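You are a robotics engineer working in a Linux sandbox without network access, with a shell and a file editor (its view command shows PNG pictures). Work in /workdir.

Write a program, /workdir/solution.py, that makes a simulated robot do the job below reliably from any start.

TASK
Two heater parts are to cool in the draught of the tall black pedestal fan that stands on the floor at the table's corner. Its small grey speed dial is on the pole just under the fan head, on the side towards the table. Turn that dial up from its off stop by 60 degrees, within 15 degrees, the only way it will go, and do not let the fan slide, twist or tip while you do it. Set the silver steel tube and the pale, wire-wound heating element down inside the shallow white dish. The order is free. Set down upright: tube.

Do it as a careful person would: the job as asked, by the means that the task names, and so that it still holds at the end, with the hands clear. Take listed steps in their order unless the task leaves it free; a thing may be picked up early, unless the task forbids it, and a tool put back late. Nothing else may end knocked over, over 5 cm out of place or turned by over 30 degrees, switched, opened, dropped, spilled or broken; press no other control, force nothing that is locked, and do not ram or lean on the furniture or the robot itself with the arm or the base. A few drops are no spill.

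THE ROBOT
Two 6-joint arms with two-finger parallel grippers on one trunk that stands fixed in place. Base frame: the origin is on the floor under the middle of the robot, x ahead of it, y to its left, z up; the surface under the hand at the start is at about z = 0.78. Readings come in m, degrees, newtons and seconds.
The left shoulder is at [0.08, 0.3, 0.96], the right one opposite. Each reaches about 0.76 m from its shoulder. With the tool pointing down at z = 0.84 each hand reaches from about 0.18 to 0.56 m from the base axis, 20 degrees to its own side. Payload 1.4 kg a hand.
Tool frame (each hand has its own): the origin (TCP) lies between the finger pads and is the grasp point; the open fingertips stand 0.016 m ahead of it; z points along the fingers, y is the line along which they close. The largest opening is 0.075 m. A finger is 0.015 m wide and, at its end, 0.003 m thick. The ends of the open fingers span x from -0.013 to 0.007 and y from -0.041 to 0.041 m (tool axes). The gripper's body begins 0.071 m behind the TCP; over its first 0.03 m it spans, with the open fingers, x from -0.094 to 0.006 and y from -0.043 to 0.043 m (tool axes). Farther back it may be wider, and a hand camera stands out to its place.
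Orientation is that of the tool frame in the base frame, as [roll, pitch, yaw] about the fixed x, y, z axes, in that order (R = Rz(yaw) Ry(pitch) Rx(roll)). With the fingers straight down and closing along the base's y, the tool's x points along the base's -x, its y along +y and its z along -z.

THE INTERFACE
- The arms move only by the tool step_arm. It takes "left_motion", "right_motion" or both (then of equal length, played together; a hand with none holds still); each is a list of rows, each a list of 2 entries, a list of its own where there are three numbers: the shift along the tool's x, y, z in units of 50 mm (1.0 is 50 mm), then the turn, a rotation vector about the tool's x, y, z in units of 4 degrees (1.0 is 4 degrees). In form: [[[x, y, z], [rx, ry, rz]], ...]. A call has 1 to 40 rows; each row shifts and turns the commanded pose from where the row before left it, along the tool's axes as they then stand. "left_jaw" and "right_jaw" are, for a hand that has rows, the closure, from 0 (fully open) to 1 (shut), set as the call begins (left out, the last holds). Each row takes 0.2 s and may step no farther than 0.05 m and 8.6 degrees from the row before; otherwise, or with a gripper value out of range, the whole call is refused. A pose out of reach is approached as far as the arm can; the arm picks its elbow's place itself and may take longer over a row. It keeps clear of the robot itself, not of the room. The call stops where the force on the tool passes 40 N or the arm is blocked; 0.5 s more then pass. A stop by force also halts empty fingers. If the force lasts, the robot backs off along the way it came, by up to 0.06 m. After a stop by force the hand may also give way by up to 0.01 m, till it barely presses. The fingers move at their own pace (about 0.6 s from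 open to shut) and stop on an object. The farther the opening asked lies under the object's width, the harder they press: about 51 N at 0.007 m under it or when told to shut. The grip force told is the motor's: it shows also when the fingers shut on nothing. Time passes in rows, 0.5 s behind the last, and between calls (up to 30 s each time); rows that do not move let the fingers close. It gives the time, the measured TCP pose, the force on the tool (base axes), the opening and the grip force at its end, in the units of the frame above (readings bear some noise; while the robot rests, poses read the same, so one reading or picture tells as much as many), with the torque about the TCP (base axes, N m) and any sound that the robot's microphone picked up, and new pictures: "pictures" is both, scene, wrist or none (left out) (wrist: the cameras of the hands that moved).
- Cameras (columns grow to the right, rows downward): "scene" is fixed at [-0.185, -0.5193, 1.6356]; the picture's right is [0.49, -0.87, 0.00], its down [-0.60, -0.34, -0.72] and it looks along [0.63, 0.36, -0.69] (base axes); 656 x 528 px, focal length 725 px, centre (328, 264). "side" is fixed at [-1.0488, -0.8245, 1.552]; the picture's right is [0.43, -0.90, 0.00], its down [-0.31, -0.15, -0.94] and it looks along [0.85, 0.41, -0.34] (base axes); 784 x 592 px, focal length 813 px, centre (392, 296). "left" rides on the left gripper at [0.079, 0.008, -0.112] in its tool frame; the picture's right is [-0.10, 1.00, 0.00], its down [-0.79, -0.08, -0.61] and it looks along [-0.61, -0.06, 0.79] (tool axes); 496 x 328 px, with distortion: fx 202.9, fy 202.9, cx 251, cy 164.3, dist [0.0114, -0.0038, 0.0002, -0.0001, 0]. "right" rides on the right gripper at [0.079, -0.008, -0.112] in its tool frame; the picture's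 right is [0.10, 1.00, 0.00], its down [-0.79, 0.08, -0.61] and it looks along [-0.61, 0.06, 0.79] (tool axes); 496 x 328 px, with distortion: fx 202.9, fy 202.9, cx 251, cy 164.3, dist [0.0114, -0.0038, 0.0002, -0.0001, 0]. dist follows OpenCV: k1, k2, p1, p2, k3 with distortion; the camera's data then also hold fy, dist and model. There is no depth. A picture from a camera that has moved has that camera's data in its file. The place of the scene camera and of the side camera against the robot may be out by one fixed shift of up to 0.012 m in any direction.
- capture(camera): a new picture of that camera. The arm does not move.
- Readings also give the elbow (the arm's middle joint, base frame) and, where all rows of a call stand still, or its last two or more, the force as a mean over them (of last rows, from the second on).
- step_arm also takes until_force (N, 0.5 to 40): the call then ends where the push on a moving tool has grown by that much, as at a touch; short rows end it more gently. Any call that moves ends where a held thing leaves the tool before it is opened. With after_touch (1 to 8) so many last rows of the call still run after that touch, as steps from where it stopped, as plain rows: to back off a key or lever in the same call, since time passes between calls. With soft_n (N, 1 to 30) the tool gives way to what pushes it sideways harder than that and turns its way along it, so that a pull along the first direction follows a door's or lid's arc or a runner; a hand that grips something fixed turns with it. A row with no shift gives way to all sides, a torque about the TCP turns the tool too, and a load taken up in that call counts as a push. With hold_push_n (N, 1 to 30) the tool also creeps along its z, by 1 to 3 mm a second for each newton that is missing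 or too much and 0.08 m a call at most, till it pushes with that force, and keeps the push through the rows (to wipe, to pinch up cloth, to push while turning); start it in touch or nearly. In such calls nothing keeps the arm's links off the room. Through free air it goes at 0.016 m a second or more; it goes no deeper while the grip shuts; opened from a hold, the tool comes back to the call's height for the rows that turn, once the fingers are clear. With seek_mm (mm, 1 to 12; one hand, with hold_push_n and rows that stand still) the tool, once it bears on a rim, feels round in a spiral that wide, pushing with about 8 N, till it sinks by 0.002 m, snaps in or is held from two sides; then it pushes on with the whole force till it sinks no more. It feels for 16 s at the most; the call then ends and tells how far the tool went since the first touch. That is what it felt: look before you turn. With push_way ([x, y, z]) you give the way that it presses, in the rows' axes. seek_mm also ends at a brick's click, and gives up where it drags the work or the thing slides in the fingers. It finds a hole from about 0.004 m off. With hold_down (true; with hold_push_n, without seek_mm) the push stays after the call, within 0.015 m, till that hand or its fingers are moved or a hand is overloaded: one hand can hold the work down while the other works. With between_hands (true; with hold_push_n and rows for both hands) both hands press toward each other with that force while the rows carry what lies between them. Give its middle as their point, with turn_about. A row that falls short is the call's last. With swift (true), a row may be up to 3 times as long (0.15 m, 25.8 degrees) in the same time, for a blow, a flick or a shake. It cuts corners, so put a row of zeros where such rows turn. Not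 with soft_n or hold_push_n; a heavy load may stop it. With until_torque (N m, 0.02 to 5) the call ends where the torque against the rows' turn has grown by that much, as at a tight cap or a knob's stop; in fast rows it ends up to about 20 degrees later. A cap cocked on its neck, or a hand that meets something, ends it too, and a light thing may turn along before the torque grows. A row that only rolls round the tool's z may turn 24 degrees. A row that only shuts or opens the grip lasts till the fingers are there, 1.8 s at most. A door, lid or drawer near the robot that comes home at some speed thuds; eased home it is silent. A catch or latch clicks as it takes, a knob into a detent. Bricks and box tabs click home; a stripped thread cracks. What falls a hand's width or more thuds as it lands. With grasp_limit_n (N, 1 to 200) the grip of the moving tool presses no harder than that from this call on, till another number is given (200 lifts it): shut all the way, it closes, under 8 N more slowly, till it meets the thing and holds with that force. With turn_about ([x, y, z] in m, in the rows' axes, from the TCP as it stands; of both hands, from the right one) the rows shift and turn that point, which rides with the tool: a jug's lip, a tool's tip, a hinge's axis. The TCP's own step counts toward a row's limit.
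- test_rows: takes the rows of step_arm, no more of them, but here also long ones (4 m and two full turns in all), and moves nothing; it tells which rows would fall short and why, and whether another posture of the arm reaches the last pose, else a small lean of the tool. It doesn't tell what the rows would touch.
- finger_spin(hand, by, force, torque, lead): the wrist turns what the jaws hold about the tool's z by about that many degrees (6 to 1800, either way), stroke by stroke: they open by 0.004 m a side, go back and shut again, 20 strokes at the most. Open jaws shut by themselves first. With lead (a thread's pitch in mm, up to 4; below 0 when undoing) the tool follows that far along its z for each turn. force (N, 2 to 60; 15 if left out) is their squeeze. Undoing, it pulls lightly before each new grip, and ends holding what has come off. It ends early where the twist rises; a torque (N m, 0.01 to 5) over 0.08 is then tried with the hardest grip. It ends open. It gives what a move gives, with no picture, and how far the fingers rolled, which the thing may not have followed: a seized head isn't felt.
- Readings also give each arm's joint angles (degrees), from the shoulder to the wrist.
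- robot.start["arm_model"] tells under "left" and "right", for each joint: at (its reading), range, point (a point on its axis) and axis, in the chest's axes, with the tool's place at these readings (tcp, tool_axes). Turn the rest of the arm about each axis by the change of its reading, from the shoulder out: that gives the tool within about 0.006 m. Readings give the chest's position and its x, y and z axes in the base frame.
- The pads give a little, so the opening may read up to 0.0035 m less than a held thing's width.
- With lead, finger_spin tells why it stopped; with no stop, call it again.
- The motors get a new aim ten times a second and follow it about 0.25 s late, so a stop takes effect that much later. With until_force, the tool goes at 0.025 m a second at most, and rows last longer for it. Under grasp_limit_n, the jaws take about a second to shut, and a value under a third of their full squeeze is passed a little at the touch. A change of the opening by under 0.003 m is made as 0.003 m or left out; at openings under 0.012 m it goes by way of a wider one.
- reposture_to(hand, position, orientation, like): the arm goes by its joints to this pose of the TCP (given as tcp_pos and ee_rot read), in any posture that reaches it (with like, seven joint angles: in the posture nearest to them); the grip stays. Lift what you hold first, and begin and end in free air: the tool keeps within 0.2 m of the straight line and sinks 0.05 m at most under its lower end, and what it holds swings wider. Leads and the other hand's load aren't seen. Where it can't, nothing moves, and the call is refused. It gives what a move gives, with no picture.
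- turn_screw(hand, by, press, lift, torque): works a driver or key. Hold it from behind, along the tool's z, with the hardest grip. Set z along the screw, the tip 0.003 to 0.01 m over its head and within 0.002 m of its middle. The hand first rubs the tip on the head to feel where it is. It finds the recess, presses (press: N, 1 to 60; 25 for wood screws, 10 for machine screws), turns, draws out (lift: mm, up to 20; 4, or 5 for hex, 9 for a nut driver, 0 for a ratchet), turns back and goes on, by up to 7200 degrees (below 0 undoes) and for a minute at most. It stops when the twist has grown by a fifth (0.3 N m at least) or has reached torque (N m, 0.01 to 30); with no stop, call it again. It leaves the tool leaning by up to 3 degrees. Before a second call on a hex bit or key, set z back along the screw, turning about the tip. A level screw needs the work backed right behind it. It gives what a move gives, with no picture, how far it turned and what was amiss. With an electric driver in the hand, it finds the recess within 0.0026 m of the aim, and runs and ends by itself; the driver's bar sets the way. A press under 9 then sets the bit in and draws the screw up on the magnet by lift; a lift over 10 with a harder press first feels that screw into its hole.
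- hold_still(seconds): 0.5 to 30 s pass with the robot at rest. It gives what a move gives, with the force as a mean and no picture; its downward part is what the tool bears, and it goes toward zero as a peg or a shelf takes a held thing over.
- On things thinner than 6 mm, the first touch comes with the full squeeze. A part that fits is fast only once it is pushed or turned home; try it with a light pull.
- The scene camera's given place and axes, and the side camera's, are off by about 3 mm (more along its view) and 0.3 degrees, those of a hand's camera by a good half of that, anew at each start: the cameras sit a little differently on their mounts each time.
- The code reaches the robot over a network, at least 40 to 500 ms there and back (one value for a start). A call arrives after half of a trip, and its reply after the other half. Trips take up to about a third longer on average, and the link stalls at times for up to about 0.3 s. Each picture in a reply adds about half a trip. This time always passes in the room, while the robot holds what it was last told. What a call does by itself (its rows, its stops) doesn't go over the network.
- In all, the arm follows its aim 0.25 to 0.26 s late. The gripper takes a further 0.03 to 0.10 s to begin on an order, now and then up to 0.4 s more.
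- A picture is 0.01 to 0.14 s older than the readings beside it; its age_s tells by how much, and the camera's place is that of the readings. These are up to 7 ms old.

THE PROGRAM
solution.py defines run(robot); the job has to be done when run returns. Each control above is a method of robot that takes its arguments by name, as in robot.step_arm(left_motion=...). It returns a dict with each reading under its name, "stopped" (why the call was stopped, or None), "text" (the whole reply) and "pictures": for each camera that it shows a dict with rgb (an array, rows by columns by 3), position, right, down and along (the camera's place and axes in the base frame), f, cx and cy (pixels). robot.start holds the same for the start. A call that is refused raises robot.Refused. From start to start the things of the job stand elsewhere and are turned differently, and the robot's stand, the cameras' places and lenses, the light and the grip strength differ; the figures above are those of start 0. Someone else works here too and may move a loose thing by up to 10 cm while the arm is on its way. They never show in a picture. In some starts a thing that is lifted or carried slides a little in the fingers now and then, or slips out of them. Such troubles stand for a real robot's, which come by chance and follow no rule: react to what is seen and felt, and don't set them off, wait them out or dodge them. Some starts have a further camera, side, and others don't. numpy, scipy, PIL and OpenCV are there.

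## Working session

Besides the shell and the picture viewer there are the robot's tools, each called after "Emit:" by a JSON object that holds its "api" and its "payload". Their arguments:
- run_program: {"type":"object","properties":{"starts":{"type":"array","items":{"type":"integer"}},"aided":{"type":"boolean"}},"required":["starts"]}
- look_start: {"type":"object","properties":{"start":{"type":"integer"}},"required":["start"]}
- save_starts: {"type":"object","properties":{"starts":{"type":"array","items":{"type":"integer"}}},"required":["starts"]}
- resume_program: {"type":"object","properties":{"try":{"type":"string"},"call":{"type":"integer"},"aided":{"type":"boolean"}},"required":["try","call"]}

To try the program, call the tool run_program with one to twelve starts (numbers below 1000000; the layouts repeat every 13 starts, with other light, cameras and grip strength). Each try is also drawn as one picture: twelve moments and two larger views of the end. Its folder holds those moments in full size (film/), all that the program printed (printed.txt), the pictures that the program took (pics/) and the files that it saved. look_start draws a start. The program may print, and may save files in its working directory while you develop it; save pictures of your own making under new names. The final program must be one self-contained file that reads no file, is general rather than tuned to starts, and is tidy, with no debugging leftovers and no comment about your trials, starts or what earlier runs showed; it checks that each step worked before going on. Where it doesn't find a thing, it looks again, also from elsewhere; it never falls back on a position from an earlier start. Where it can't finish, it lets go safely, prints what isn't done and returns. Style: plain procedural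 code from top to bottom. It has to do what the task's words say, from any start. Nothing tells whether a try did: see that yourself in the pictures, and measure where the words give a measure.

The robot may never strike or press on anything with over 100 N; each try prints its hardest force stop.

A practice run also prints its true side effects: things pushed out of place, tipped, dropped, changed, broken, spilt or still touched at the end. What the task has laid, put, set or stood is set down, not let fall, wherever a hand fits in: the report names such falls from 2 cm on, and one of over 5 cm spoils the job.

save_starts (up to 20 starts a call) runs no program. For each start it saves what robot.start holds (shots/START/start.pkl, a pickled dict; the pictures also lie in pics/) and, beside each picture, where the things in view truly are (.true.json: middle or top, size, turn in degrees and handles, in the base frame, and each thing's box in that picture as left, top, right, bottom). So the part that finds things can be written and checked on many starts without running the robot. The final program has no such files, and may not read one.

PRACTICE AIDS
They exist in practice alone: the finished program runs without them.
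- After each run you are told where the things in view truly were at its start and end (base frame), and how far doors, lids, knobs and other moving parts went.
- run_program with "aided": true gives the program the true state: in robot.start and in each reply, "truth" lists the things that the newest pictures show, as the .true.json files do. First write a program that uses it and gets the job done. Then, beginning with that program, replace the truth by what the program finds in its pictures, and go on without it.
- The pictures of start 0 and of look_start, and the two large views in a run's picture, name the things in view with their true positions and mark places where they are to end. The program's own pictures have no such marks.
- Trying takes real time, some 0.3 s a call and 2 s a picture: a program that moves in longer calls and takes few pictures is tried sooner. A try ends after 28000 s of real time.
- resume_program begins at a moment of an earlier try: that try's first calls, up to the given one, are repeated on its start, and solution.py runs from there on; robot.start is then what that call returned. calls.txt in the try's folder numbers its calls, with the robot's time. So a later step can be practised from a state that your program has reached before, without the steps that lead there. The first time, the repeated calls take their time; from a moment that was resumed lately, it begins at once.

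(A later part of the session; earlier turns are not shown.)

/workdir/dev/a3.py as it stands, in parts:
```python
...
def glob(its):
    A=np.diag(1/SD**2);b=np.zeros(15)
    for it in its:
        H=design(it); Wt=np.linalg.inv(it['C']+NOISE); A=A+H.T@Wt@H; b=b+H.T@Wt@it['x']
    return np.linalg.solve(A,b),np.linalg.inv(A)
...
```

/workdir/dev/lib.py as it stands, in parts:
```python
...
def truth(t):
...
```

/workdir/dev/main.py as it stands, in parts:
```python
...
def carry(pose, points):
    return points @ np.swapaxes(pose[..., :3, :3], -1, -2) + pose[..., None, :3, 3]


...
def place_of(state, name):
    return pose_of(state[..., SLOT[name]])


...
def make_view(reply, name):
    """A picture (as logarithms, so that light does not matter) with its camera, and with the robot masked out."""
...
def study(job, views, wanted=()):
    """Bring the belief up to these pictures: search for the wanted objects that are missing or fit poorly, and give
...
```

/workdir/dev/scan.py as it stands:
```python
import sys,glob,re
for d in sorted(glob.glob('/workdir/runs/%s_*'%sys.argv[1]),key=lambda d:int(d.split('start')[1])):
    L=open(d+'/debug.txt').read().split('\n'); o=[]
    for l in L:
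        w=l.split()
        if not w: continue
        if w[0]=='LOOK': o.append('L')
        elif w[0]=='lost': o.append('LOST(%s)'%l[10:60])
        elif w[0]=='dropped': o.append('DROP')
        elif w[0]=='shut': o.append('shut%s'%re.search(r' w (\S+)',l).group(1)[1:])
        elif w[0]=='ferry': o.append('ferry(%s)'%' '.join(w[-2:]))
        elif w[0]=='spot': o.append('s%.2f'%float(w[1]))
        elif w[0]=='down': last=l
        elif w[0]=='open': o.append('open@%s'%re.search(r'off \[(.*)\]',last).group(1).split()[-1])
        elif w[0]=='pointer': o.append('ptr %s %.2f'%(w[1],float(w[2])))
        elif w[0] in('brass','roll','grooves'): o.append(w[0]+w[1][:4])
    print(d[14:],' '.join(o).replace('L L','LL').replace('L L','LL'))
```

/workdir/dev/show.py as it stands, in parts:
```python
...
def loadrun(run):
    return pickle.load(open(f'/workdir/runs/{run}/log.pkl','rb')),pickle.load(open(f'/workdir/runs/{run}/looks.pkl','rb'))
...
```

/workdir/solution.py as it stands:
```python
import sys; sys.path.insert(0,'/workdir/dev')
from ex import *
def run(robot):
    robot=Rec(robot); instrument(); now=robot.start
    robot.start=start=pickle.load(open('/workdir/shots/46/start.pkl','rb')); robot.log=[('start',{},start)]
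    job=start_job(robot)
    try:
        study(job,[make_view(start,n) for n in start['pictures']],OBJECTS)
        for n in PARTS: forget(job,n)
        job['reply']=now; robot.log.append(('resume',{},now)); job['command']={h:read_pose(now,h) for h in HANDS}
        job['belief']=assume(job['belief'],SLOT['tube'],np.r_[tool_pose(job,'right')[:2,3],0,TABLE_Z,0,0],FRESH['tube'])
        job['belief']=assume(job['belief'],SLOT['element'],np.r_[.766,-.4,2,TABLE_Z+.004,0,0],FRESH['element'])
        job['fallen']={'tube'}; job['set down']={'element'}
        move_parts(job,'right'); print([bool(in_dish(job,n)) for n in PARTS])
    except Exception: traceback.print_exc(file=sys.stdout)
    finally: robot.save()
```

Emit:
{"api": "resume_program", "payload": {"try": "022_start46", "call": 83}}

```text
start 46: the program ran to its end; ended at 1283 s after 263 calls; force stops 0; side effects: none; picture: runs/024_start46/film.png
truly, at the start (base frame, m): second line fan speed dial middle [0.723, 0.16, 0.955], turned to 0.0 degrees (shut 0.0, open 180.0); returned heating element middle [0.564, -0.289, 0.795], turned 65.0 degrees; counting dish top [0.752, -0.4, 0.784], turned 34.0 degrees; sample heater tube middle [0.477, -0.392, 0.827], turned -32.0 degrees; counting dish middle [0.752, -0.4, 0.797], turned 34.0 degrees
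truly, at the end (base frame, m): second line fan speed dial middle [0.723, 0.16, 0.955], turned to 0.0 degrees (shut 0.0, open 180.0); returned heating element middle [0.76, -0.388, 0.799], turned 3.0 degrees; counting dish top [0.743, -0.386, 0.784], turned 36.0 degrees; sample heater tube middle [0.771, -0.333, 0.831], turned -142.0 degrees; counting dish middle [0.743, -0.386, 0.797], turned 36.0 degrees
truly, parts that move: second line fan speed dial turns from 0 (shut) to 180 (open) degrees: 0 at the start, 0 to 0 on the way, 0 at the end; second line fan rotor turns from 0 (shut) to 360 (open) degrees: -0 at the start, -0 to -0 on the way, -0 at the end; second line fan head turns from -12 (shut) to 16 (open) degrees: 0.1 at the start, 0.1 to 0.1 on the way, 0.1 at the end
[True, True]
```

```bash
cd /workdir; python dev/scan.py 024; grep -v "^find\|^tally\|^fan\|^down\|^ferry\|^spot" runs/024_start46/debug.txt | sed 's/\[\[.*//; s/ None F.*w / w /' | awk '{ if ($1=="plan") {gsub(/[\[\]\(\),\047]/,""); printf "{%s} ", $0} else print $0}' | cut -c1-330 | head -90
```

```text
024_start46 LLLLLL grooves[[0. L grooves[[0. LL shut.0 LLL grooves[[0. LLLLLLL grooves[[0. L grooves[[0. L grooves[[0. LL shut.02 LLL grooves[[0. LL shut.038 L s0.59 ferry(0.1 0.042) LOST(.9 stopped in row 8 (right hand): the held thing l) DROP LLLL grooves[[0. LL shut.0382 L s0.53 ferry(0.08 0.044) LL open@0.2 LL grooves[[0. LL shut.0382 LOST(7.5 stopped in row 8 (right hand): the held thing ) DROP LLL grooves[[0. LL shut.0382 L s0.53 ferry(0.09 0.024) LL open@0.9 L
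LOOK 0 call 3 t 365.1 seen ['be', 'fa', 'di', 'el', 'tu'] 
LOOK 1 call 5 t 377.6 seen ['be', 'fa', 'di', 'el', 'tu'] 
LOOK 2 call 11 t 398.9 seen ['di', 'el'] 
LOOK 3 call 14 t 414.2 seen ['be', 'fa', 'di', 'el', 'tu'] 
LOOK 4 call 16 t 424.4 seen ['be', 'fa', 'di', 'el', 'tu'] 
LOOK 5 call 25 t 440.3 seen ['be', 'di', 'el', 'tu'] 
grooves 
LOOK 6 call 36 t 473.6 seen ['be', 'di', 'el', 'tu'] 
grooves 
{plan tube dish 6.33 1.34 } {plan tube bench tube dish 2.26 1.06 } {plan tube side tube dish 2.48 1.08 } {plan tube nearer tube dish 1.51 0.82 } LOOK 7 call 40 t 514.5 seen ['be', 'di', 'el'] 
take 0.035 True t 514.5 w 0.0749 0.1  off [-28.5 -20.1  67.3] 1.4
LOOK 8 call 44 t 521.1 seen ['di', 'el'] 
take 0 True t 521.1 w 0.0749 0.1  off [-13.7  -7.8  29.9] 0.5
shut t 529.7 w 0.0 5.7  off [-0.   1.7 -4.9] 0.9
LOOK 9 call 51 t 544.4 seen ['be', 'fa', 'di', 'el', 'tu'] 
LOOK 10 call 54 t 563.6 seen ['be', 'fa', 'di', 'el'] 
LOOK 11 call 63 t 591.9 seen ['be', 'di', 'tu'] 
grooves 
LOOK 12 call 75 t 638.7 seen ['be', 'di', 'el'] 
LOOK 13 call 78 t 655.1 seen ['be', 'fa', 'di', 'el', 'tu'] 
LOOK 14 call 80 t 665.1 seen ['be', 'fa', 'di', 'el', 'tu'] 
LOOK 15 call 91 t 688.1 seen ['be', 'di', 'el'] 
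LOOK 16 call 94 t 704.9 seen ['be', 'fa', 'di', 'el', 'tu'] 
LOOK 17 call 96 t 715.5 seen ['be', 'fa', 'di', 'el', 'tu'] 
LOOK 18 call 106 t 746.2 seen ['di', 'el', 'tu'] 
grooves 
LOOK 19 call 118 t 792.4 seen ['be', 'di', 'el', 'tu'] 
grooves 
LOOK 20 call 127 t 828.0 seen ['be', 'di', 'el', 'tu'] 
grooves 
{plan tube dish 19.09 1.9 } {plan tube bench tube dish 12.85 1.69 } {plan tube side tube dish 13.05 1.69 } {plan tube nearer tube dish 3.07 0.9 } LOOK 21 call 130 t 859.4 seen ['be', 'di', 'el', 'tu'] 
take 0.035 True t 859.4 w 0.0749 0.0  off [-41.8   0.3  63.6] 0.5
LOOK 22 call 133 t 864.6 seen ['el', 'tu'] 
take 0 True t 864.6 w 0.0749 0.1  off [-14.3  -2.6  31.7] 0.4
shut t 872.4 w 0.02 23.0  off [ 4.2 -0.3  1.8] 0.7
LOOK 23 call 140 t 885.5 seen ['be', 'fa', 'di', 'el', 'tu'] 
LOOK 24 call 142 t 894.9 seen ['be', 'fa', 'di', 'el', 'tu'] 
LOOK 25 call 150 t 912.3 seen ['di', 'el', 'tu'] 
grooves 
{plan tube dish 107.15 3.9 } {plan tube bench tube dish 75.76 3.39 } {plan tube side tube dish 21.95 2.38 } {plan tube nearer tube dish 1.79 0.72 } LOOK 26 call 153 t 941.9 seen ['di', 'tu'] 
take 0.035 True t 941.9 w 0.0749 0.1  off [-26.6  23.4  61.3] 2.0
LOOK 27 call 157 t 948.2 seen ['di', 'tu'] 
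take 0 True t 948.2 w 0.0749 0.1  off [-6.3 11.7 36. ] 1.2
shut t 955.0 w 0.038 22.7  off [-1.1  1.1 -2.1] 0.7
lifted t 957.7 w 0.0341 23.0  off [-0.1  1.9 67.7] 0.6
LOOK 28 call 161 t 958.6 seen ['be', 'fa', 'di', 'el'] 
put 0 t 958.6 w 0.0341 22.6  off [ 233.  -258.8   71.2] 19.5
lost t 963.9 stopped in row 8 (right hand): the held thing left the tool; the commanded pose is now the measured one F [-1.2, -0.2, -1.3] w 0.0044 0.0 
dropped t 964.8 w 0.0 30.1 
LOOK 29 call 163 t 964.8 seen ['be', 'fa', 'di', 'el'] 
LOOK 30 call 166 t 975.5 seen ['be', 'fa', 'di', 'el', 'tu'] 
LOOK 31 call 168 t 985.3 seen ['be', 'fa', 'di', 'el', 'tu'] 
LOOK 32 call 177 t 1010.2 seen ['be', 'di', 'el', 'tu'] 
grooves 
{plan tube dish 37.99 2.62 } {plan tube bench tube dish 13.96 1.72 } {plan tube side tube dish 0.62 0.51 } LOOK 33 call 180 t 1043.5 seen ['di', 'el', 'tu'] 
take 0.035 True t 1043.5 w 0.0632 0.0  off [-12.9  16.   62.8] 2.2
LOOK 34 call 183 t 1048.5 seen ['di', 'tu'] 
take 0 True t 1048.5 w 0.0632 0.1  off [-5.   7.6 32.2] 0.1
shut t 1054.8 w 0.0382 23.2  off [2.  0.1 2.7] 0.4
lifted t 1057.3 w 0.0382 23.3  off [-2.9  1.8 67.5] 0.7
LOOK 35 call 187 t 1058.2 seen ['be', 'fa', 'di', 'el'] 
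put 0 t 1058.2 w 0.0382 23.8  off [ 162.9 -202.    64.5] 140.4
LOOK 36 call 189 t 1067.7 seen ['be', 'fa', 'di', 'el'] 
put 1 t 1067.7 w 0.0382 23.3  off [-0.3 -1.1 67.6] 0.8
LOOK 37 call 198 t 1081.7 seen ['be', 'fa', 'di', 'el'] 
open t 1084.7 w 0.0559 0.1 
LOOK 38 call 203 t 1093.6 seen ['be', 'fa', 'di', 'el', 'tu'] 
LOOK 39 call 214 t 1120.8 seen ['be', 'fa', 'di', 'el', 'tu'] 
grooves 
{plan tube dish 0.6 0.53 } LOOK 40 call 217 t 1145.3 seen ['be', 'tu'] 
take 0.035 True t 1145.3 w 0.0629 0.0  off [ 4.5 15.6 62.7] 1.4
LOOK 41 call 219 t 1148.8 seen ['be', 'tu'] 
take 0 True t 1148.8 w 0.0629 0.2  off [-0.5  7.9 38.9] 0.6
shut t 1154.8 w 0.0382 22.7  off [ 0.2 -0.7 -1.5] 0.4
lost t 1157.5 stopped in row 8 (right hand): the held thing left the tool; the commanded pose is now the measured one F [-2.4, -1.7, 0.3] w 0.0169 0.1 
lifted t 1157.5 stopped in row 8 (right hand): the held thing left the tool; the commanded pose is now the measured one F [-2.4, -1.7, 0.3] w 0.0169 0.1  off [-0.9  0.4 53. ] 0.8
dropped t 1157.5 stopped in row 8 (right hand): the held thing left the tool; the commanded pose is now the measured one F [-2.4, -1.7, 0.3] w 0.0169 0.1 
LOOK 42 call 225 t 1163.0 seen ['be', 'fa', 'di', 'el', 'tu'] 
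LOOK 43 call 227 t 1176.0 seen ['be', 'fa', 'di', 'el'] 
LOOK 44 call 238 t 1204.0 seen ['be', 'fa', 'di', 'el', 'tu'] 
grooves 
{plan tube dish 0.59 0.52 } LOOK 45 call 241 t 1230.9 seen ['be', 'tu'] 
take 0.035 True t 1230.9 w 0.0637 0.0  off [ 3.4 16.1 67.9] 1.7
LOOK 46 call 243 t 1234.6 seen ['be', 'tu'] 
take 0 True t 1234.6 w 0.0637 0.0  off [ 2.9  7.1 36.7] 0.8
shut t 1240.7 w 0.0382 21.8  off [-1.8 -0.  -2.7] 0.2
lifted t 1243.4 w 0.0382 22.5  off [-0.7  0.2 68.8] 1.0
LOOK 47 call 247 t 1244.3 seen ['be', 'fa', 'di', 'el'] 
put 0 t 1244.3 w 0.0382 22.0  off [-341.8   45.8   15.5] 124.1
LOOK 48 call 250 t 1254.7 seen ['be', 'fa', 'di', 'el'] 
```

```bash
cd /workdir/dev; cat show.py; python - <<'E'
from show import *
L,K=loadrun('024_start46')
for i in (3,4,5,6,7,8,9,11,14,18,19,20,21,22,24,25,26,27):
    P=place_of(K[i]['state'],'tube'); print(i,K[i]['call'],carry(P,np.array([[0,0,0],[0,0,TUBE_HEIGHT/2],[0,0,TUBE_HEIGHT]])).round(3).tolist(),K[i]['seen'])
E
python show.py 024_start46 4 7 8 9 21 22 24 26 27
```

```text
from tv import *
def loadrun(run):
    return pickle.load(open(f'/workdir/runs/{run}/log.pkl','rb')),pickle.load(open(f'/workdir/runs/{run}/looks.pkl','rb'))
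if __name__=='__main__':
    L,K=loadrun(sys.argv[1]); ims=[]
    for a in sys.argv[2:]:
        i,_,cam=a.partition(':'); k=K[int(i)]; r=L[k['call']][2]
        cam=cam or [h for h in HANDS if h in r['pictures']][0]
        im=overlay(make_view(r,cam),k['state'],k['known'],k=1.0 if cam not in HANDS else 1.2); cv2.putText(im,a,(5,20),0,.6,(0,255,255)); ims.append(im)
    cv2.imwrite('/workdir/v/a.png',grid(ims,min(3,len(ims))))
3 14 [[0.545, -0.551, 0.799], [0.592, -0.551, 0.799], [0.64, -0.551, 0.799]] ['bench', 'fan', 'dish', 'element', 'tube']
4 16 [[0.545, -0.55, 0.799], [0.592, -0.55, 0.799], [0.64, -0.55, 0.799]] ['bench', 'fan', 'dish', 'element', 'tube']
5 25 [[0.528, -0.581, 0.799], [0.576, -0.581, 0.799], [0.624, -0.581, 0.799]] ['bench', 'dish', 'element', 'tube']
6 36 [[0.52, -0.609, 0.799], [0.568, -0.609, 0.799], [0.615, -0.609, 0.799]] ['bench', 'dish', 'element', 'tube']
7 40 [[0.616, -0.609, 0.799], [0.568, -0.609, 0.799], [0.52, -0.609, 0.799]] ['bench', 'dish', 'element']
8 44 [[0.616, -0.609, 0.799], [0.568, -0.609, 0.799], [0.52, -0.609, 0.799]] ['dish', 'element']
9 51 [[0.66, -0.504, 0.8], [0.66, -0.551, 0.8], [0.661, -0.599, 0.8]] ['bench', 'fan', 'dish', 'element', 'tube']
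11 63 [[0.664, -0.501, 0.8], [0.664, -0.549, 0.8], [0.664, -0.597, 0.8]] ['bench', 'dish', 'tube']
14 80 [[0.639, -0.549, 0.8], [0.592, -0.549, 0.8], [0.544, -0.549, 0.8]] ['bench', 'fan', 'dish', 'element', 'tube']
18 106 [[0.661, -0.502, 0.8], [0.657, -0.55, 0.8], [0.654, -0.597, 0.8]] ['dish', 'element', 'tube']
19 118 [[0.787, -0.433, 0.809], [0.747, -0.458, 0.818], [0.707, -0.482, 0.827]] ['bench', 'dish', 'element', 'tube']
20 127 [[0.791, -0.432, 0.804], [0.752, -0.459, 0.804], [0.713, -0.487, 0.804]] ['bench', 'dish', 'element', 'tube']
21 130 [[0.791, -0.431, 0.804], [0.751, -0.459, 0.804], [0.712, -0.486, 0.804]] ['bench', 'dish', 'element', 'tube']
22 133 [[0.791, -0.432, 0.804], [0.751, -0.459, 0.804], [0.712, -0.486, 0.804]] ['element', 'tube']
24 142 [[0.771, -0.55, 0.8], [0.724, -0.551, 0.8], [0.676, -0.551, 0.8]] ['bench', 'fan', 'dish', 'element', 'tube']
25 150 [[0.66, -0.604, 0.8], [0.66, -0.557, 0.8], [0.661, -0.509, 0.8]] ['dish', 'element', 'tube']
26 153 [[0.662, -0.507, 0.8], [0.663, -0.555, 0.8], [0.664, -0.603, 0.8]] ['dish', 'tube']
27 157 [[0.662, -0.508, 0.8], [0.663, -0.556, 0.8], [0.664, -0.603, 0.8]] ['dish', 'tube']
```

View /workdir/v/a.png

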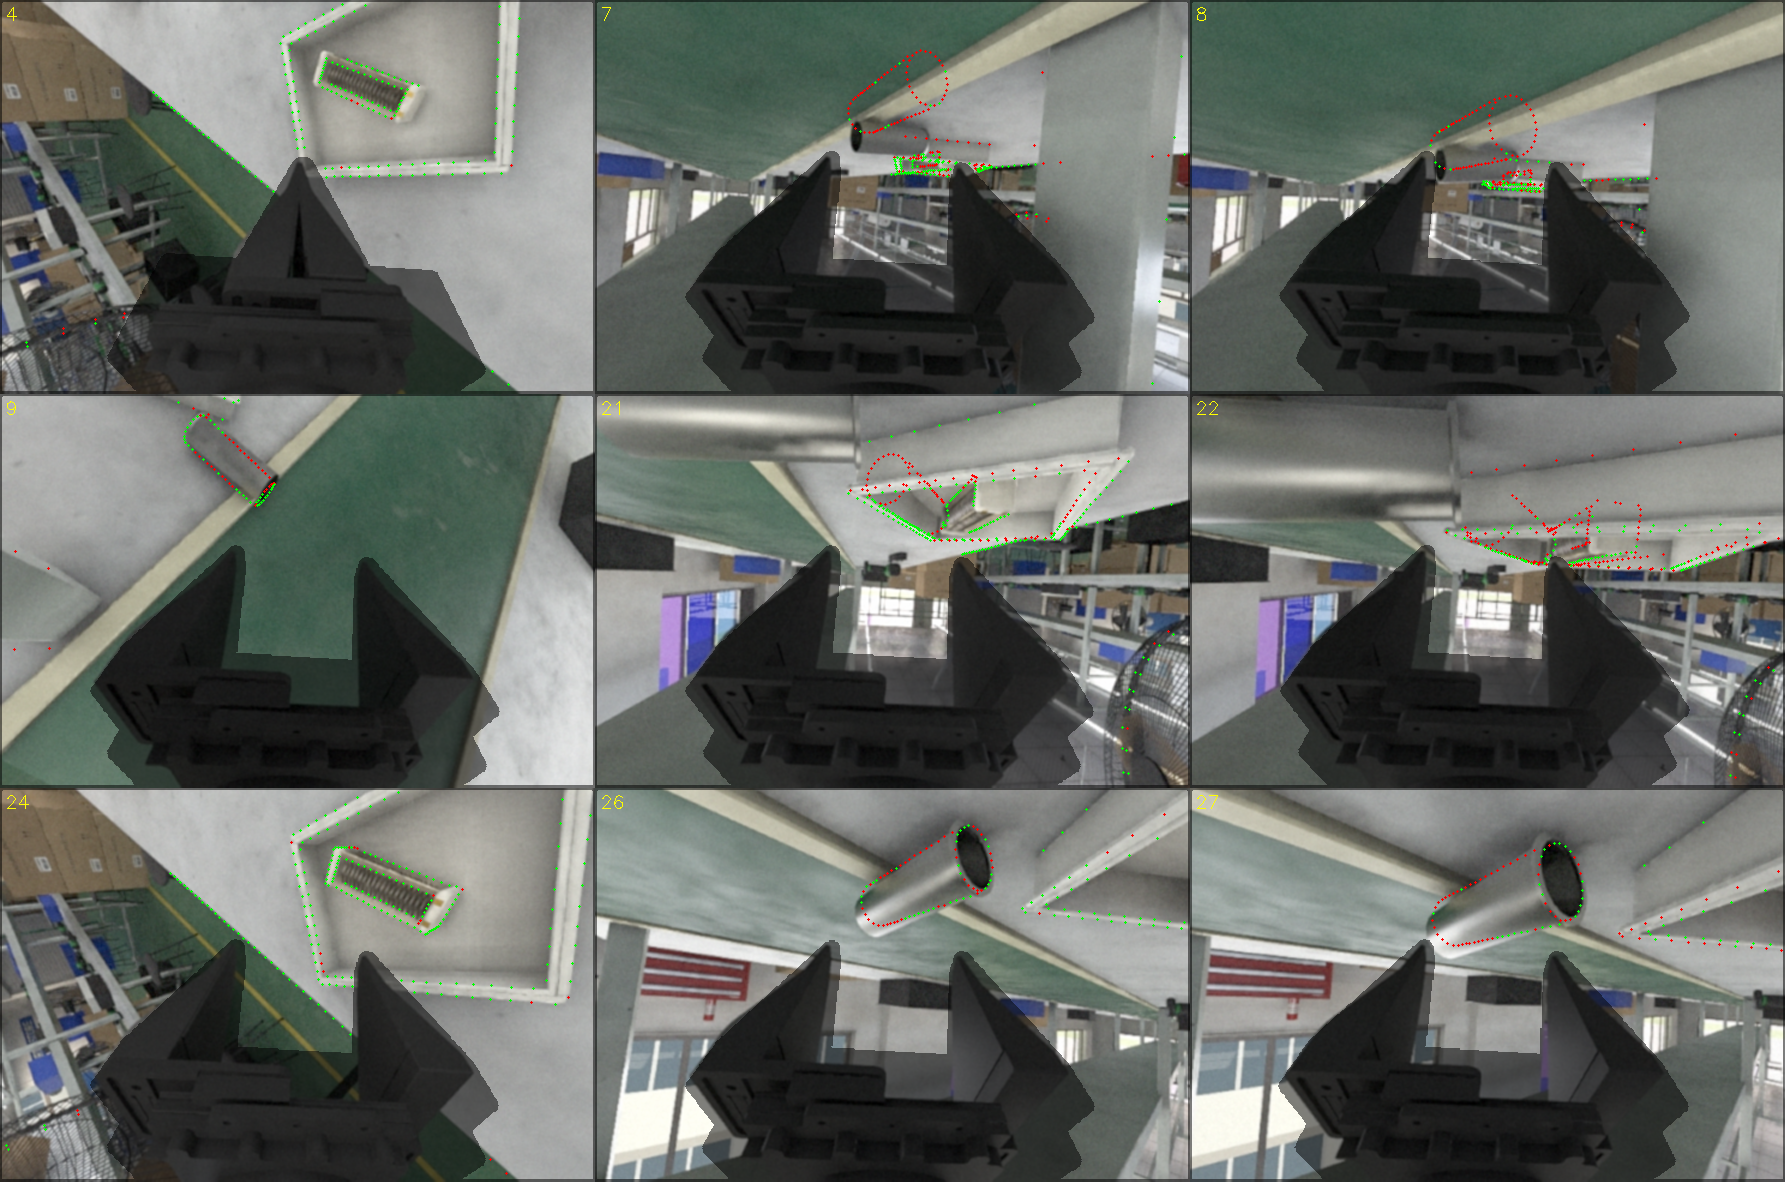

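```bash
cd /workdir/dev; cat tr.py; python - <<'E'
from show import *
import glob,os
for d in sorted(glob.glob('/workdir/runs/01[1-6]*')+glob.glob('/workdir/runs/02*')):
    if not os.path.exists(d+'/looks.pkl'): continue
    try: L,K=loadrun(d[14:])
    except Exception as e: print(d,e); continue
    n=0;tr=0
    for k in K:
        r=L[k['call']][2]; T=truth(r.get('truth',[]))
        if 'tube' in k['before'].get('fallen',()) and k['held']!='tube': n+=1; tr+='tube' in T
    if n: print(d[14:],len(K),n,tr,len(K[0]['state']))
L,K=loadrun('016_start12'); print(truth(L[K[-1]['call']][2].get('truth',[])).get('tube'))
E
```

```text
from show import *
run,name=sys.argv[1:3]; L,K=loadrun(run); last=None
for i,(n,k,r) in enumerate(L):
    T=truth(r.get('truth',[]))
    if name in T:
        c=np.array(T[name]['centre'])
        if last is None or np.linalg.norm(c-last)>0.002: print(i,r['t'],c,T[name].get('yaw'),T[name].get('tilt'),'tcp',r['right_tcp_pos'],'w',r['right_width'],r.get('heard'))
        last=c
014_start10 24 24 24 84
015_start10 16 9 9 84
016_start0 34 10 10 84
016_start12 81 75 75 84
016_start4 48 36 36 84
016_start5 63 45 45 84
016_start8 29 10 10 84
021_start38 20 4 0 84
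024_start46 51 43 0 84
{'name': 'sample heater tube', 'centre': [0.741, -0.295, 0.803], 'size': [0.039, 0.037, 0.095], 'yaw': -123.0, 'tilt': 90, 'foot_top_z': [0.778, 0.827]}
```

```bash
cd /workdir/dev; cat > ft.py <<'E'
from show import *
main.debug=lambda *a,**k: None
RUNS='014_start10 015_start10 016_start0 016_start12 016_start4 016_start5 016_start8 024_start46'.split()
def cases(run):
    L,K=loadrun(run); last=0; tr=None
    for i,k in enumerate(K):
        calls=[c for c in range(last+1,k['call']+1) if L[c][2].get('pictures')]; last=k['call']
        r=L[k['call']][2]; T=truth(r.get('truth',[]))
        if run.startswith('024'): tr={'centre':[.661,-.552,.804],'tilt':90} if i<27 else None
        elif 'tube' in T: tr=T['tube']
        b=k['before']
        if tr is None or 'tube' not in b.get('fallen',()) or k['held']=='tube' or 'tube' not in k['wanted'] or 'tube' in b['known'] or not calls: continue
        if len(r['pictures'])>1: calls=calls[-1:]
        yield i,b,[make_view(L[c][2],n) for c in calls for n in L[c][2]['pictures']],tr,k
def miss(state,tr):
    return np.linalg.norm(carry(place_of(state,'tube'),TUBE_HEIGHT/2*Z[None])[0]-tr['centre'])
if __name__=='__main__':
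    part,parts,step=map(int,sys.argv[1:4]); n=0
    for run in RUNS:
        o=[]
        for i,b,views,tr,k in cases(run):
            if tr['centre'][2]<.7: continue
            n+=1
            if n%(parts*step)!=part*step: continue
            job=dict(b); t=time.time(); study(job,views,['tube'])
            m=miss(job['belief'][0],tr) if 'tube' in job['known'] else None
            o.append('%d%s:%s'%(i,'e'*(len(views)>2 or views[-1]['name'] in HANDS and len(views)==1),'-' if m is None else ('%d'%(m*1000) if m<.015 else 'FALSE%d'%(m*1000))))
        print(run,' '.join(o),flush=True)
E
python - <<'E'
from ft import *
for run in RUNS:
    print(run,[(i,len(v),np.round(tr['centre'],2).tolist(),tr.get('tilt')) for n,(i,b,v,tr,k) in enumerate(cases(run)) if n%6==0], sum(1 for _ in cases(run)))
E
```

```text
014_start10 [(0, 2, [0.63, -0.29, 0.8], 90), (9, 2, [0.63, -0.29, 0.8], 90), (18, 2, [0.63, -0.29, 0.8], 90)] 16
015_start10 [(0, 2, [0.63, -0.29, 0.8], 90)] 3
016_start0 [(21, 2, [0.54, -0.38, 0.82], 67)] 4
016_start12 [(7, 2, [0.74, -0.3, 0.8], 90), (22, 3, [0.74, -0.3, 0.8], 90), (31, 2, [0.74, -0.3, 0.8], 90), (43, 3, [0.74, -0.3, 0.8], 90), (53, 3, [0.74, -0.3, 0.8], 90), (64, 3, [0.74, -0.3, 0.8], 90), (73, 3, [0.74, -0.3, 0.8], 90)] 41
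016_start4 [(13, 2, [0.62, -0.0, 0.06], 98), (20, 2, [0.62, -0.0, 0.06], 98), (30, 3, [0.62, -0.0, 0.06], 98), (39, 4, [0.62, -0.0, 0.06], 98), (47, 3, [0.62, -0.0, 0.06], 98)] 25
016_start5 [(19, 2, [0.79, -0.16, 0.8], 90), (27, 2, [0.79, -0.16, 0.8], 90), (35, 4, [0.79, -0.16, 0.8], 90), (42, 1, [0.79, -0.16, 0.8], 90), (50, 2, [0.79, -0.16, 0.8], 90), (59, 4, [0.79, -0.16, 0.8], 90)] 33
016_start8 [(13, 2, [0.51, -0.32, 0.8], 90)] 3
024_start46 [(0, 2, [0.66, -0.55, 0.8], 90), (11, 4, [0.66, -0.55, 0.8], 90), (19, 4, [0.66, -0.55, 0.8], 90)] 16
```

```bash
cd /workdir; ls; ls src dev; wc -l src/*.py final_022.py solution.py; diff -r src src_022 | head -200
```

```text
dev
final_022.py
mont.py
pics
runs
shots
solution.py
src
src_011
src_012
src_016
src_017
src_020
src_022
start0
summ.py
v
zoom.py
dev:
__pycache__
a1.py
a10.py
a11.py
a2.py
a3.py
a4.py
a5.py
a6.py
a7.py
a8.py
a9.py
build.py
bundle.pkl
bundle.py
bundle2.pkl
bundle3.pkl
bundle3.py
bundle4.pkl
bundle4.py
c1.py
c2.py
c3.py
c4.py
c5.py
c5a.txt
c5b.txt
c6.py
c7.py
c7a.txt
c7b.txt
core.py
d1.py
d2.py
dialplan.py
e1.py
e2.py
e3.py
e4.py
e5.py
ed.py
edit.py
el1.py
el2.pkl
el2.py
el3.py
err_002_start0.pkl
err_004_start0.pkl
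errstudy.py
ex.py
f1.py
f2.py
fe1.py
final.py
fs.py
ft.py
g1.py
g2.py
g3.py
g5.py
g6.py
g7.py
harness.py
k1.py
l1.py
l2.py
l3.py
l4.py
l5.py
lag.py
lib.py
ly1.py
ly2.py
ly3.py
ly4.py
m1.py
m2.py
m3.py
main.py
mv.py
pp.py
pt1.py
pt2.py
pt3.py
pt4.py
ptr.pkl
ptr2.pkl
pv.py
run10.sh
s1.py
s2.py
scan.py
show.py
solution_drop.py
solution_res46.py
solution_wrap.py
st1.py
t1.py
t10.py
t11.py
t12.py
t2.py
t3.py
t4.py
t5.py
t6.py
t7.py
t8.py
t9.py
tr.py
tv.py
v1.py
v2.py
v3.py
v4.py
vis.py
z1.py
z2.py
z3.py

src:
p1.py
p2.py
p3.py
p3b.py
p4.py
p5.py
p6.py
p9.py
   304 src/p1.py
   480 src/p2.py
   200 src/p3.py
   235 src/p3b.py
   121 src/p4.py
   126 src/p5.py
   204 src/p6.py
     8 src/p9.py
  1652 final_022.py
    16 solution.py
  3346 total
diff -r src/p5.py src_022/p5.py
4,5c4,5
< # Eight numbers from -1 to 1 choose how: the tool's tilt, the grip's place along the part, the side that the tool comes
< # from, the spot's x, y and yaw, the sidestep and the skew.
---
> # Seven numbers from -1 to 1 choose how: the tool's tilt, the grip's place along the part, the side that the tool comes
> # from, the spot's x, y and yaw, and the sidestep.
24,32c24,27
< def open_grip(job, name, goal, pose, choice):
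<     """The tool's pose in the part's frame before the jaws shut, and their opening. A fallen part may lie against
<     something: they then come down off its middle and draw it away. One that lies crosswise far out can only be taken
<     askew, to be brought nearer."""
<     grip, opening = grip_of(name, goal, pose, choice), PART_WIDTH[name] + TAKE_ROOM
<     sidestep = 0.02 if toppled(name, pose) else 0.01 * (name == "element" and name in job["fallen"])
<     if goal == "nearer":
<         grip[..., :3, :3], opening = turn(Y if name == "tube" else Z, 45 * choice[..., 7]) @ grip[..., :3, :3], FULL_OPENING
<     return grip @ shift(sidestep * choice[..., 6:7] * Y), opening
---
> def sidestep(job, name, pose, choice):
>     """A fallen part may lie against something: the open jaws then come down off its middle and draw it away."""
>     most = 0.02 if toppled(name, pose) else 0.01 * (name == "element" and name in job["fallen"])
>     return shift(most * choice[..., 6:] * Y)
35c30
< def spot_of(job, name, goal, choice):
---
> def spot_of(job, goal, choice):
40c35
<     return spot @ {"bench": np.eye(4), "side": lying(name), "nearer": lying(name), "edge": ON_EDGE}[goal]
---
>     return spot @ {"bench": np.eye(4), "side": lying("tube"), "edge": ON_EDGE}[goal]
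60,63c55,57
<         spot, balls = spot_of(job, name, goal, choice), thing_balls(name)
<         start, jaws = open_grip(job, name, goal, where[name], choice)
<         ends = [(spot @ grip, PART_WIDTH[name] + LEAVE_ROOM, 0.05)] + [(where[name] @ start, jaws, 0.07)] * (not in_hand)
<         for pose, opening, back in ends:
---
>         spot, balls = spot_of(job, goal, choice), thing_balls(name)
>         start = where[name] @ grip @ sidestep(job, name, where[name], choice)
>         for pose, room, back in [(spot @ grip, LEAVE_ROOM, 0.05)] + [(start, TAKE_ROOM, 0.07)] * (not in_hand):
66c60
<             centres, radii = body_balls(hand, q, opening)
---
>             centres, radii = body_balls(hand, q, PART_WIDTH[name] + room)
72,75d65
<         if goal == "nearer" and not in_hand:
<             way_in = np.array([backed(where[name] @ start, back) for back in (0, 0.012, 0.024)])
<             fingers = hand_balls(hand, jaws)
<             rows.append(strain(room_from(name, carry(way_in, fingers[:, :3]), fingers[:, 3]).min(0), 0, 0.015))
88c78
<     brood = rng.uniform(-1, 1, (600, len(steps), 8)) if seed is None else seed[None]
---
>     brood = rng.uniform(-1, 1, (600, len(steps), 7)) if seed is None else seed[None]
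96c86
<         sizes = np.exp(rng.uniform(-4, 0.3, (200, len(steps), 1))) * (rng.random((200, len(steps), 8)) < 0.4)
---
>         sizes = np.exp(rng.uniform(-4, 0.3, (200, len(steps), 1))) * (rng.random((200, len(steps), 7)) < 0.4)
116,117c106,107
<     for starts in ([[]], [[stage] for stage in stages], [[(name, "nearer")] for name in parts if name in job["fallen"]]):
<         for steps in [start + rest for start in starts for rest in direct]:
---
>     for options in (direct, [[stage] + steps for stage in stages for steps in direct]):
>         for steps in options:
diff -r src/p6.py src_022/p6.py
12c12
<     if name is not None and opening_of(job, hand) < PART_WIDTH[name] - 0.008:
---
>     if name is not None and abs(opening_of(job, hand) - PART_WIDTH[name]) > 0.008:
30,31c30,32
<     grip, opening = open_grip(job, name, aim, place(job, name), choice)
<     planned, wanted = place(job, name) @ grip, [] if toppled(name, place(job, name)) else [name]
---
>     grip = grip_of(name, aim, place(job, name), choice) @ sidestep(job, name, place(job, name), choice)
>     planned, opening = place(job, name) @ grip, PART_WIDTH[name] + TAKE_ROOM
>     wanted = [] if toppled(name, place(job, name)) else [name]
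44c45
<         if -0.006 < opening_of(job, hand) - PART_WIDTH[name] < (0.03 if aim == "nearer" else 0.006):
---
>         if abs(opening_of(job, hand) - PART_WIDTH[name]) < 0.006:
98c99
<     set_jaws(job, hand, opening_of(job, hand) + LEAVE_ROOM - 0.002, 4)
---
>     set_jaws(job, hand, PART_WIDTH[name] + LEAVE_ROOM, 4)
131c132
<                 spot = spot_of(job, *steps[0], choices[0])
---
>                 spot = spot_of(job, steps[0][1], choices[0])
```

```bash
cd /workdir; cat dev/ft.py; cat dev/final.py; cat dev/build.py; cat dev/edit.py
```

```text
from show import *
main.debug=lambda *a,**k: None
RUNS='014_start10 015_start10 016_start0 016_start12 016_start4 016_start5 016_start8 024_start46'.split()
def cases(run):
    L,K=loadrun(run); last=0; tr=None
    for i,k in enumerate(K):
        calls=[c for c in range(last+1,k['call']+1) if L[c][2].get('pictures')]; last=k['call']
        r=L[k['call']][2]; T=truth(r.get('truth',[]))
        if run.startswith('024'): tr={'centre':[.661,-.552,.804],'tilt':90} if i<27 else None
        elif 'tube' in T: tr=T['tube']
        b=k['before']
        if tr is None or 'tube' not in b.get('fallen',()) or k['held']=='tube' or 'tube' not in k['wanted'] or 'tube' in b['known'] or not calls: continue
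        if len(r['pictures'])>1: calls=calls[-1:]
        yield i,b,[make_view(L[c][2],n) for c in calls for n in L[c][2]['pictures']],tr,k
def miss(state,tr):
    return np.linalg.norm(carry(place_of(state,'tube'),TUBE_HEIGHT/2*Z[None])[0]-tr['centre'])
if __name__=='__main__':
    part,parts,step=map(int,sys.argv[1:4]); n=0
    for run in RUNS:
        o=[]
        for i,b,views,tr,k in cases(run):
            if tr['centre'][2]<.7: continue
            n+=1
            if n%(parts*step)!=part*step: continue
            job=dict(b); t=time.time(); study(job,views,['tube'])
            m=miss(job['belief'][0],tr) if 'tube' in job['known'] else None
            o.append('%d%s:%s'%(i,'e'*(len(views)>2 or views[-1]['name'] in HANDS and len(views)==1),'-' if m is None else ('%d'%(m*1000) if m<.015 else 'FALSE%d'%(m*1000))))
        print(run,' '.join(o),flush=True)
import re,glob
s='\n\n'.join(open(f).read().strip('\n')+'\n' for f in sorted(glob.glob('/workdir/src/p[0-8]*.py')))
s=''.join(l for l in s.splitlines(True) if not re.match(r'\s*debug\(',l))
assert 'debug' not in s
open('/workdir/solution.py','w').write(s); compile(s,'s','exec'); print(s.count('\n'),'lines')
import glob
s='\n\n'.join(open(f).read().strip('\n')+'\n' for f in sorted(glob.glob('/workdir/src/p*.py')))
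open('/workdir/dev/main.py','w').write(s)
def sub(f,a,b):
    f='/workdir/src/'+f+'.py'; s=open(f).read(); assert s.count(a)==1,(f,a,s.count(a)); open(f,'w').write(s.replace(a,b))
def fn(f,name,new):
    f='/workdir/src/'+f+'.py'; s=open(f).read(); i=s.index('def %s('%name); j=s.find('\n\n\n',i); j=len(s) if j<0 else j
    open(f,'w').write((s[:i]+new.strip('\n')+s[j:] if new else s[:i]+s[j+3:]).rstrip('\n')+'\n')
```

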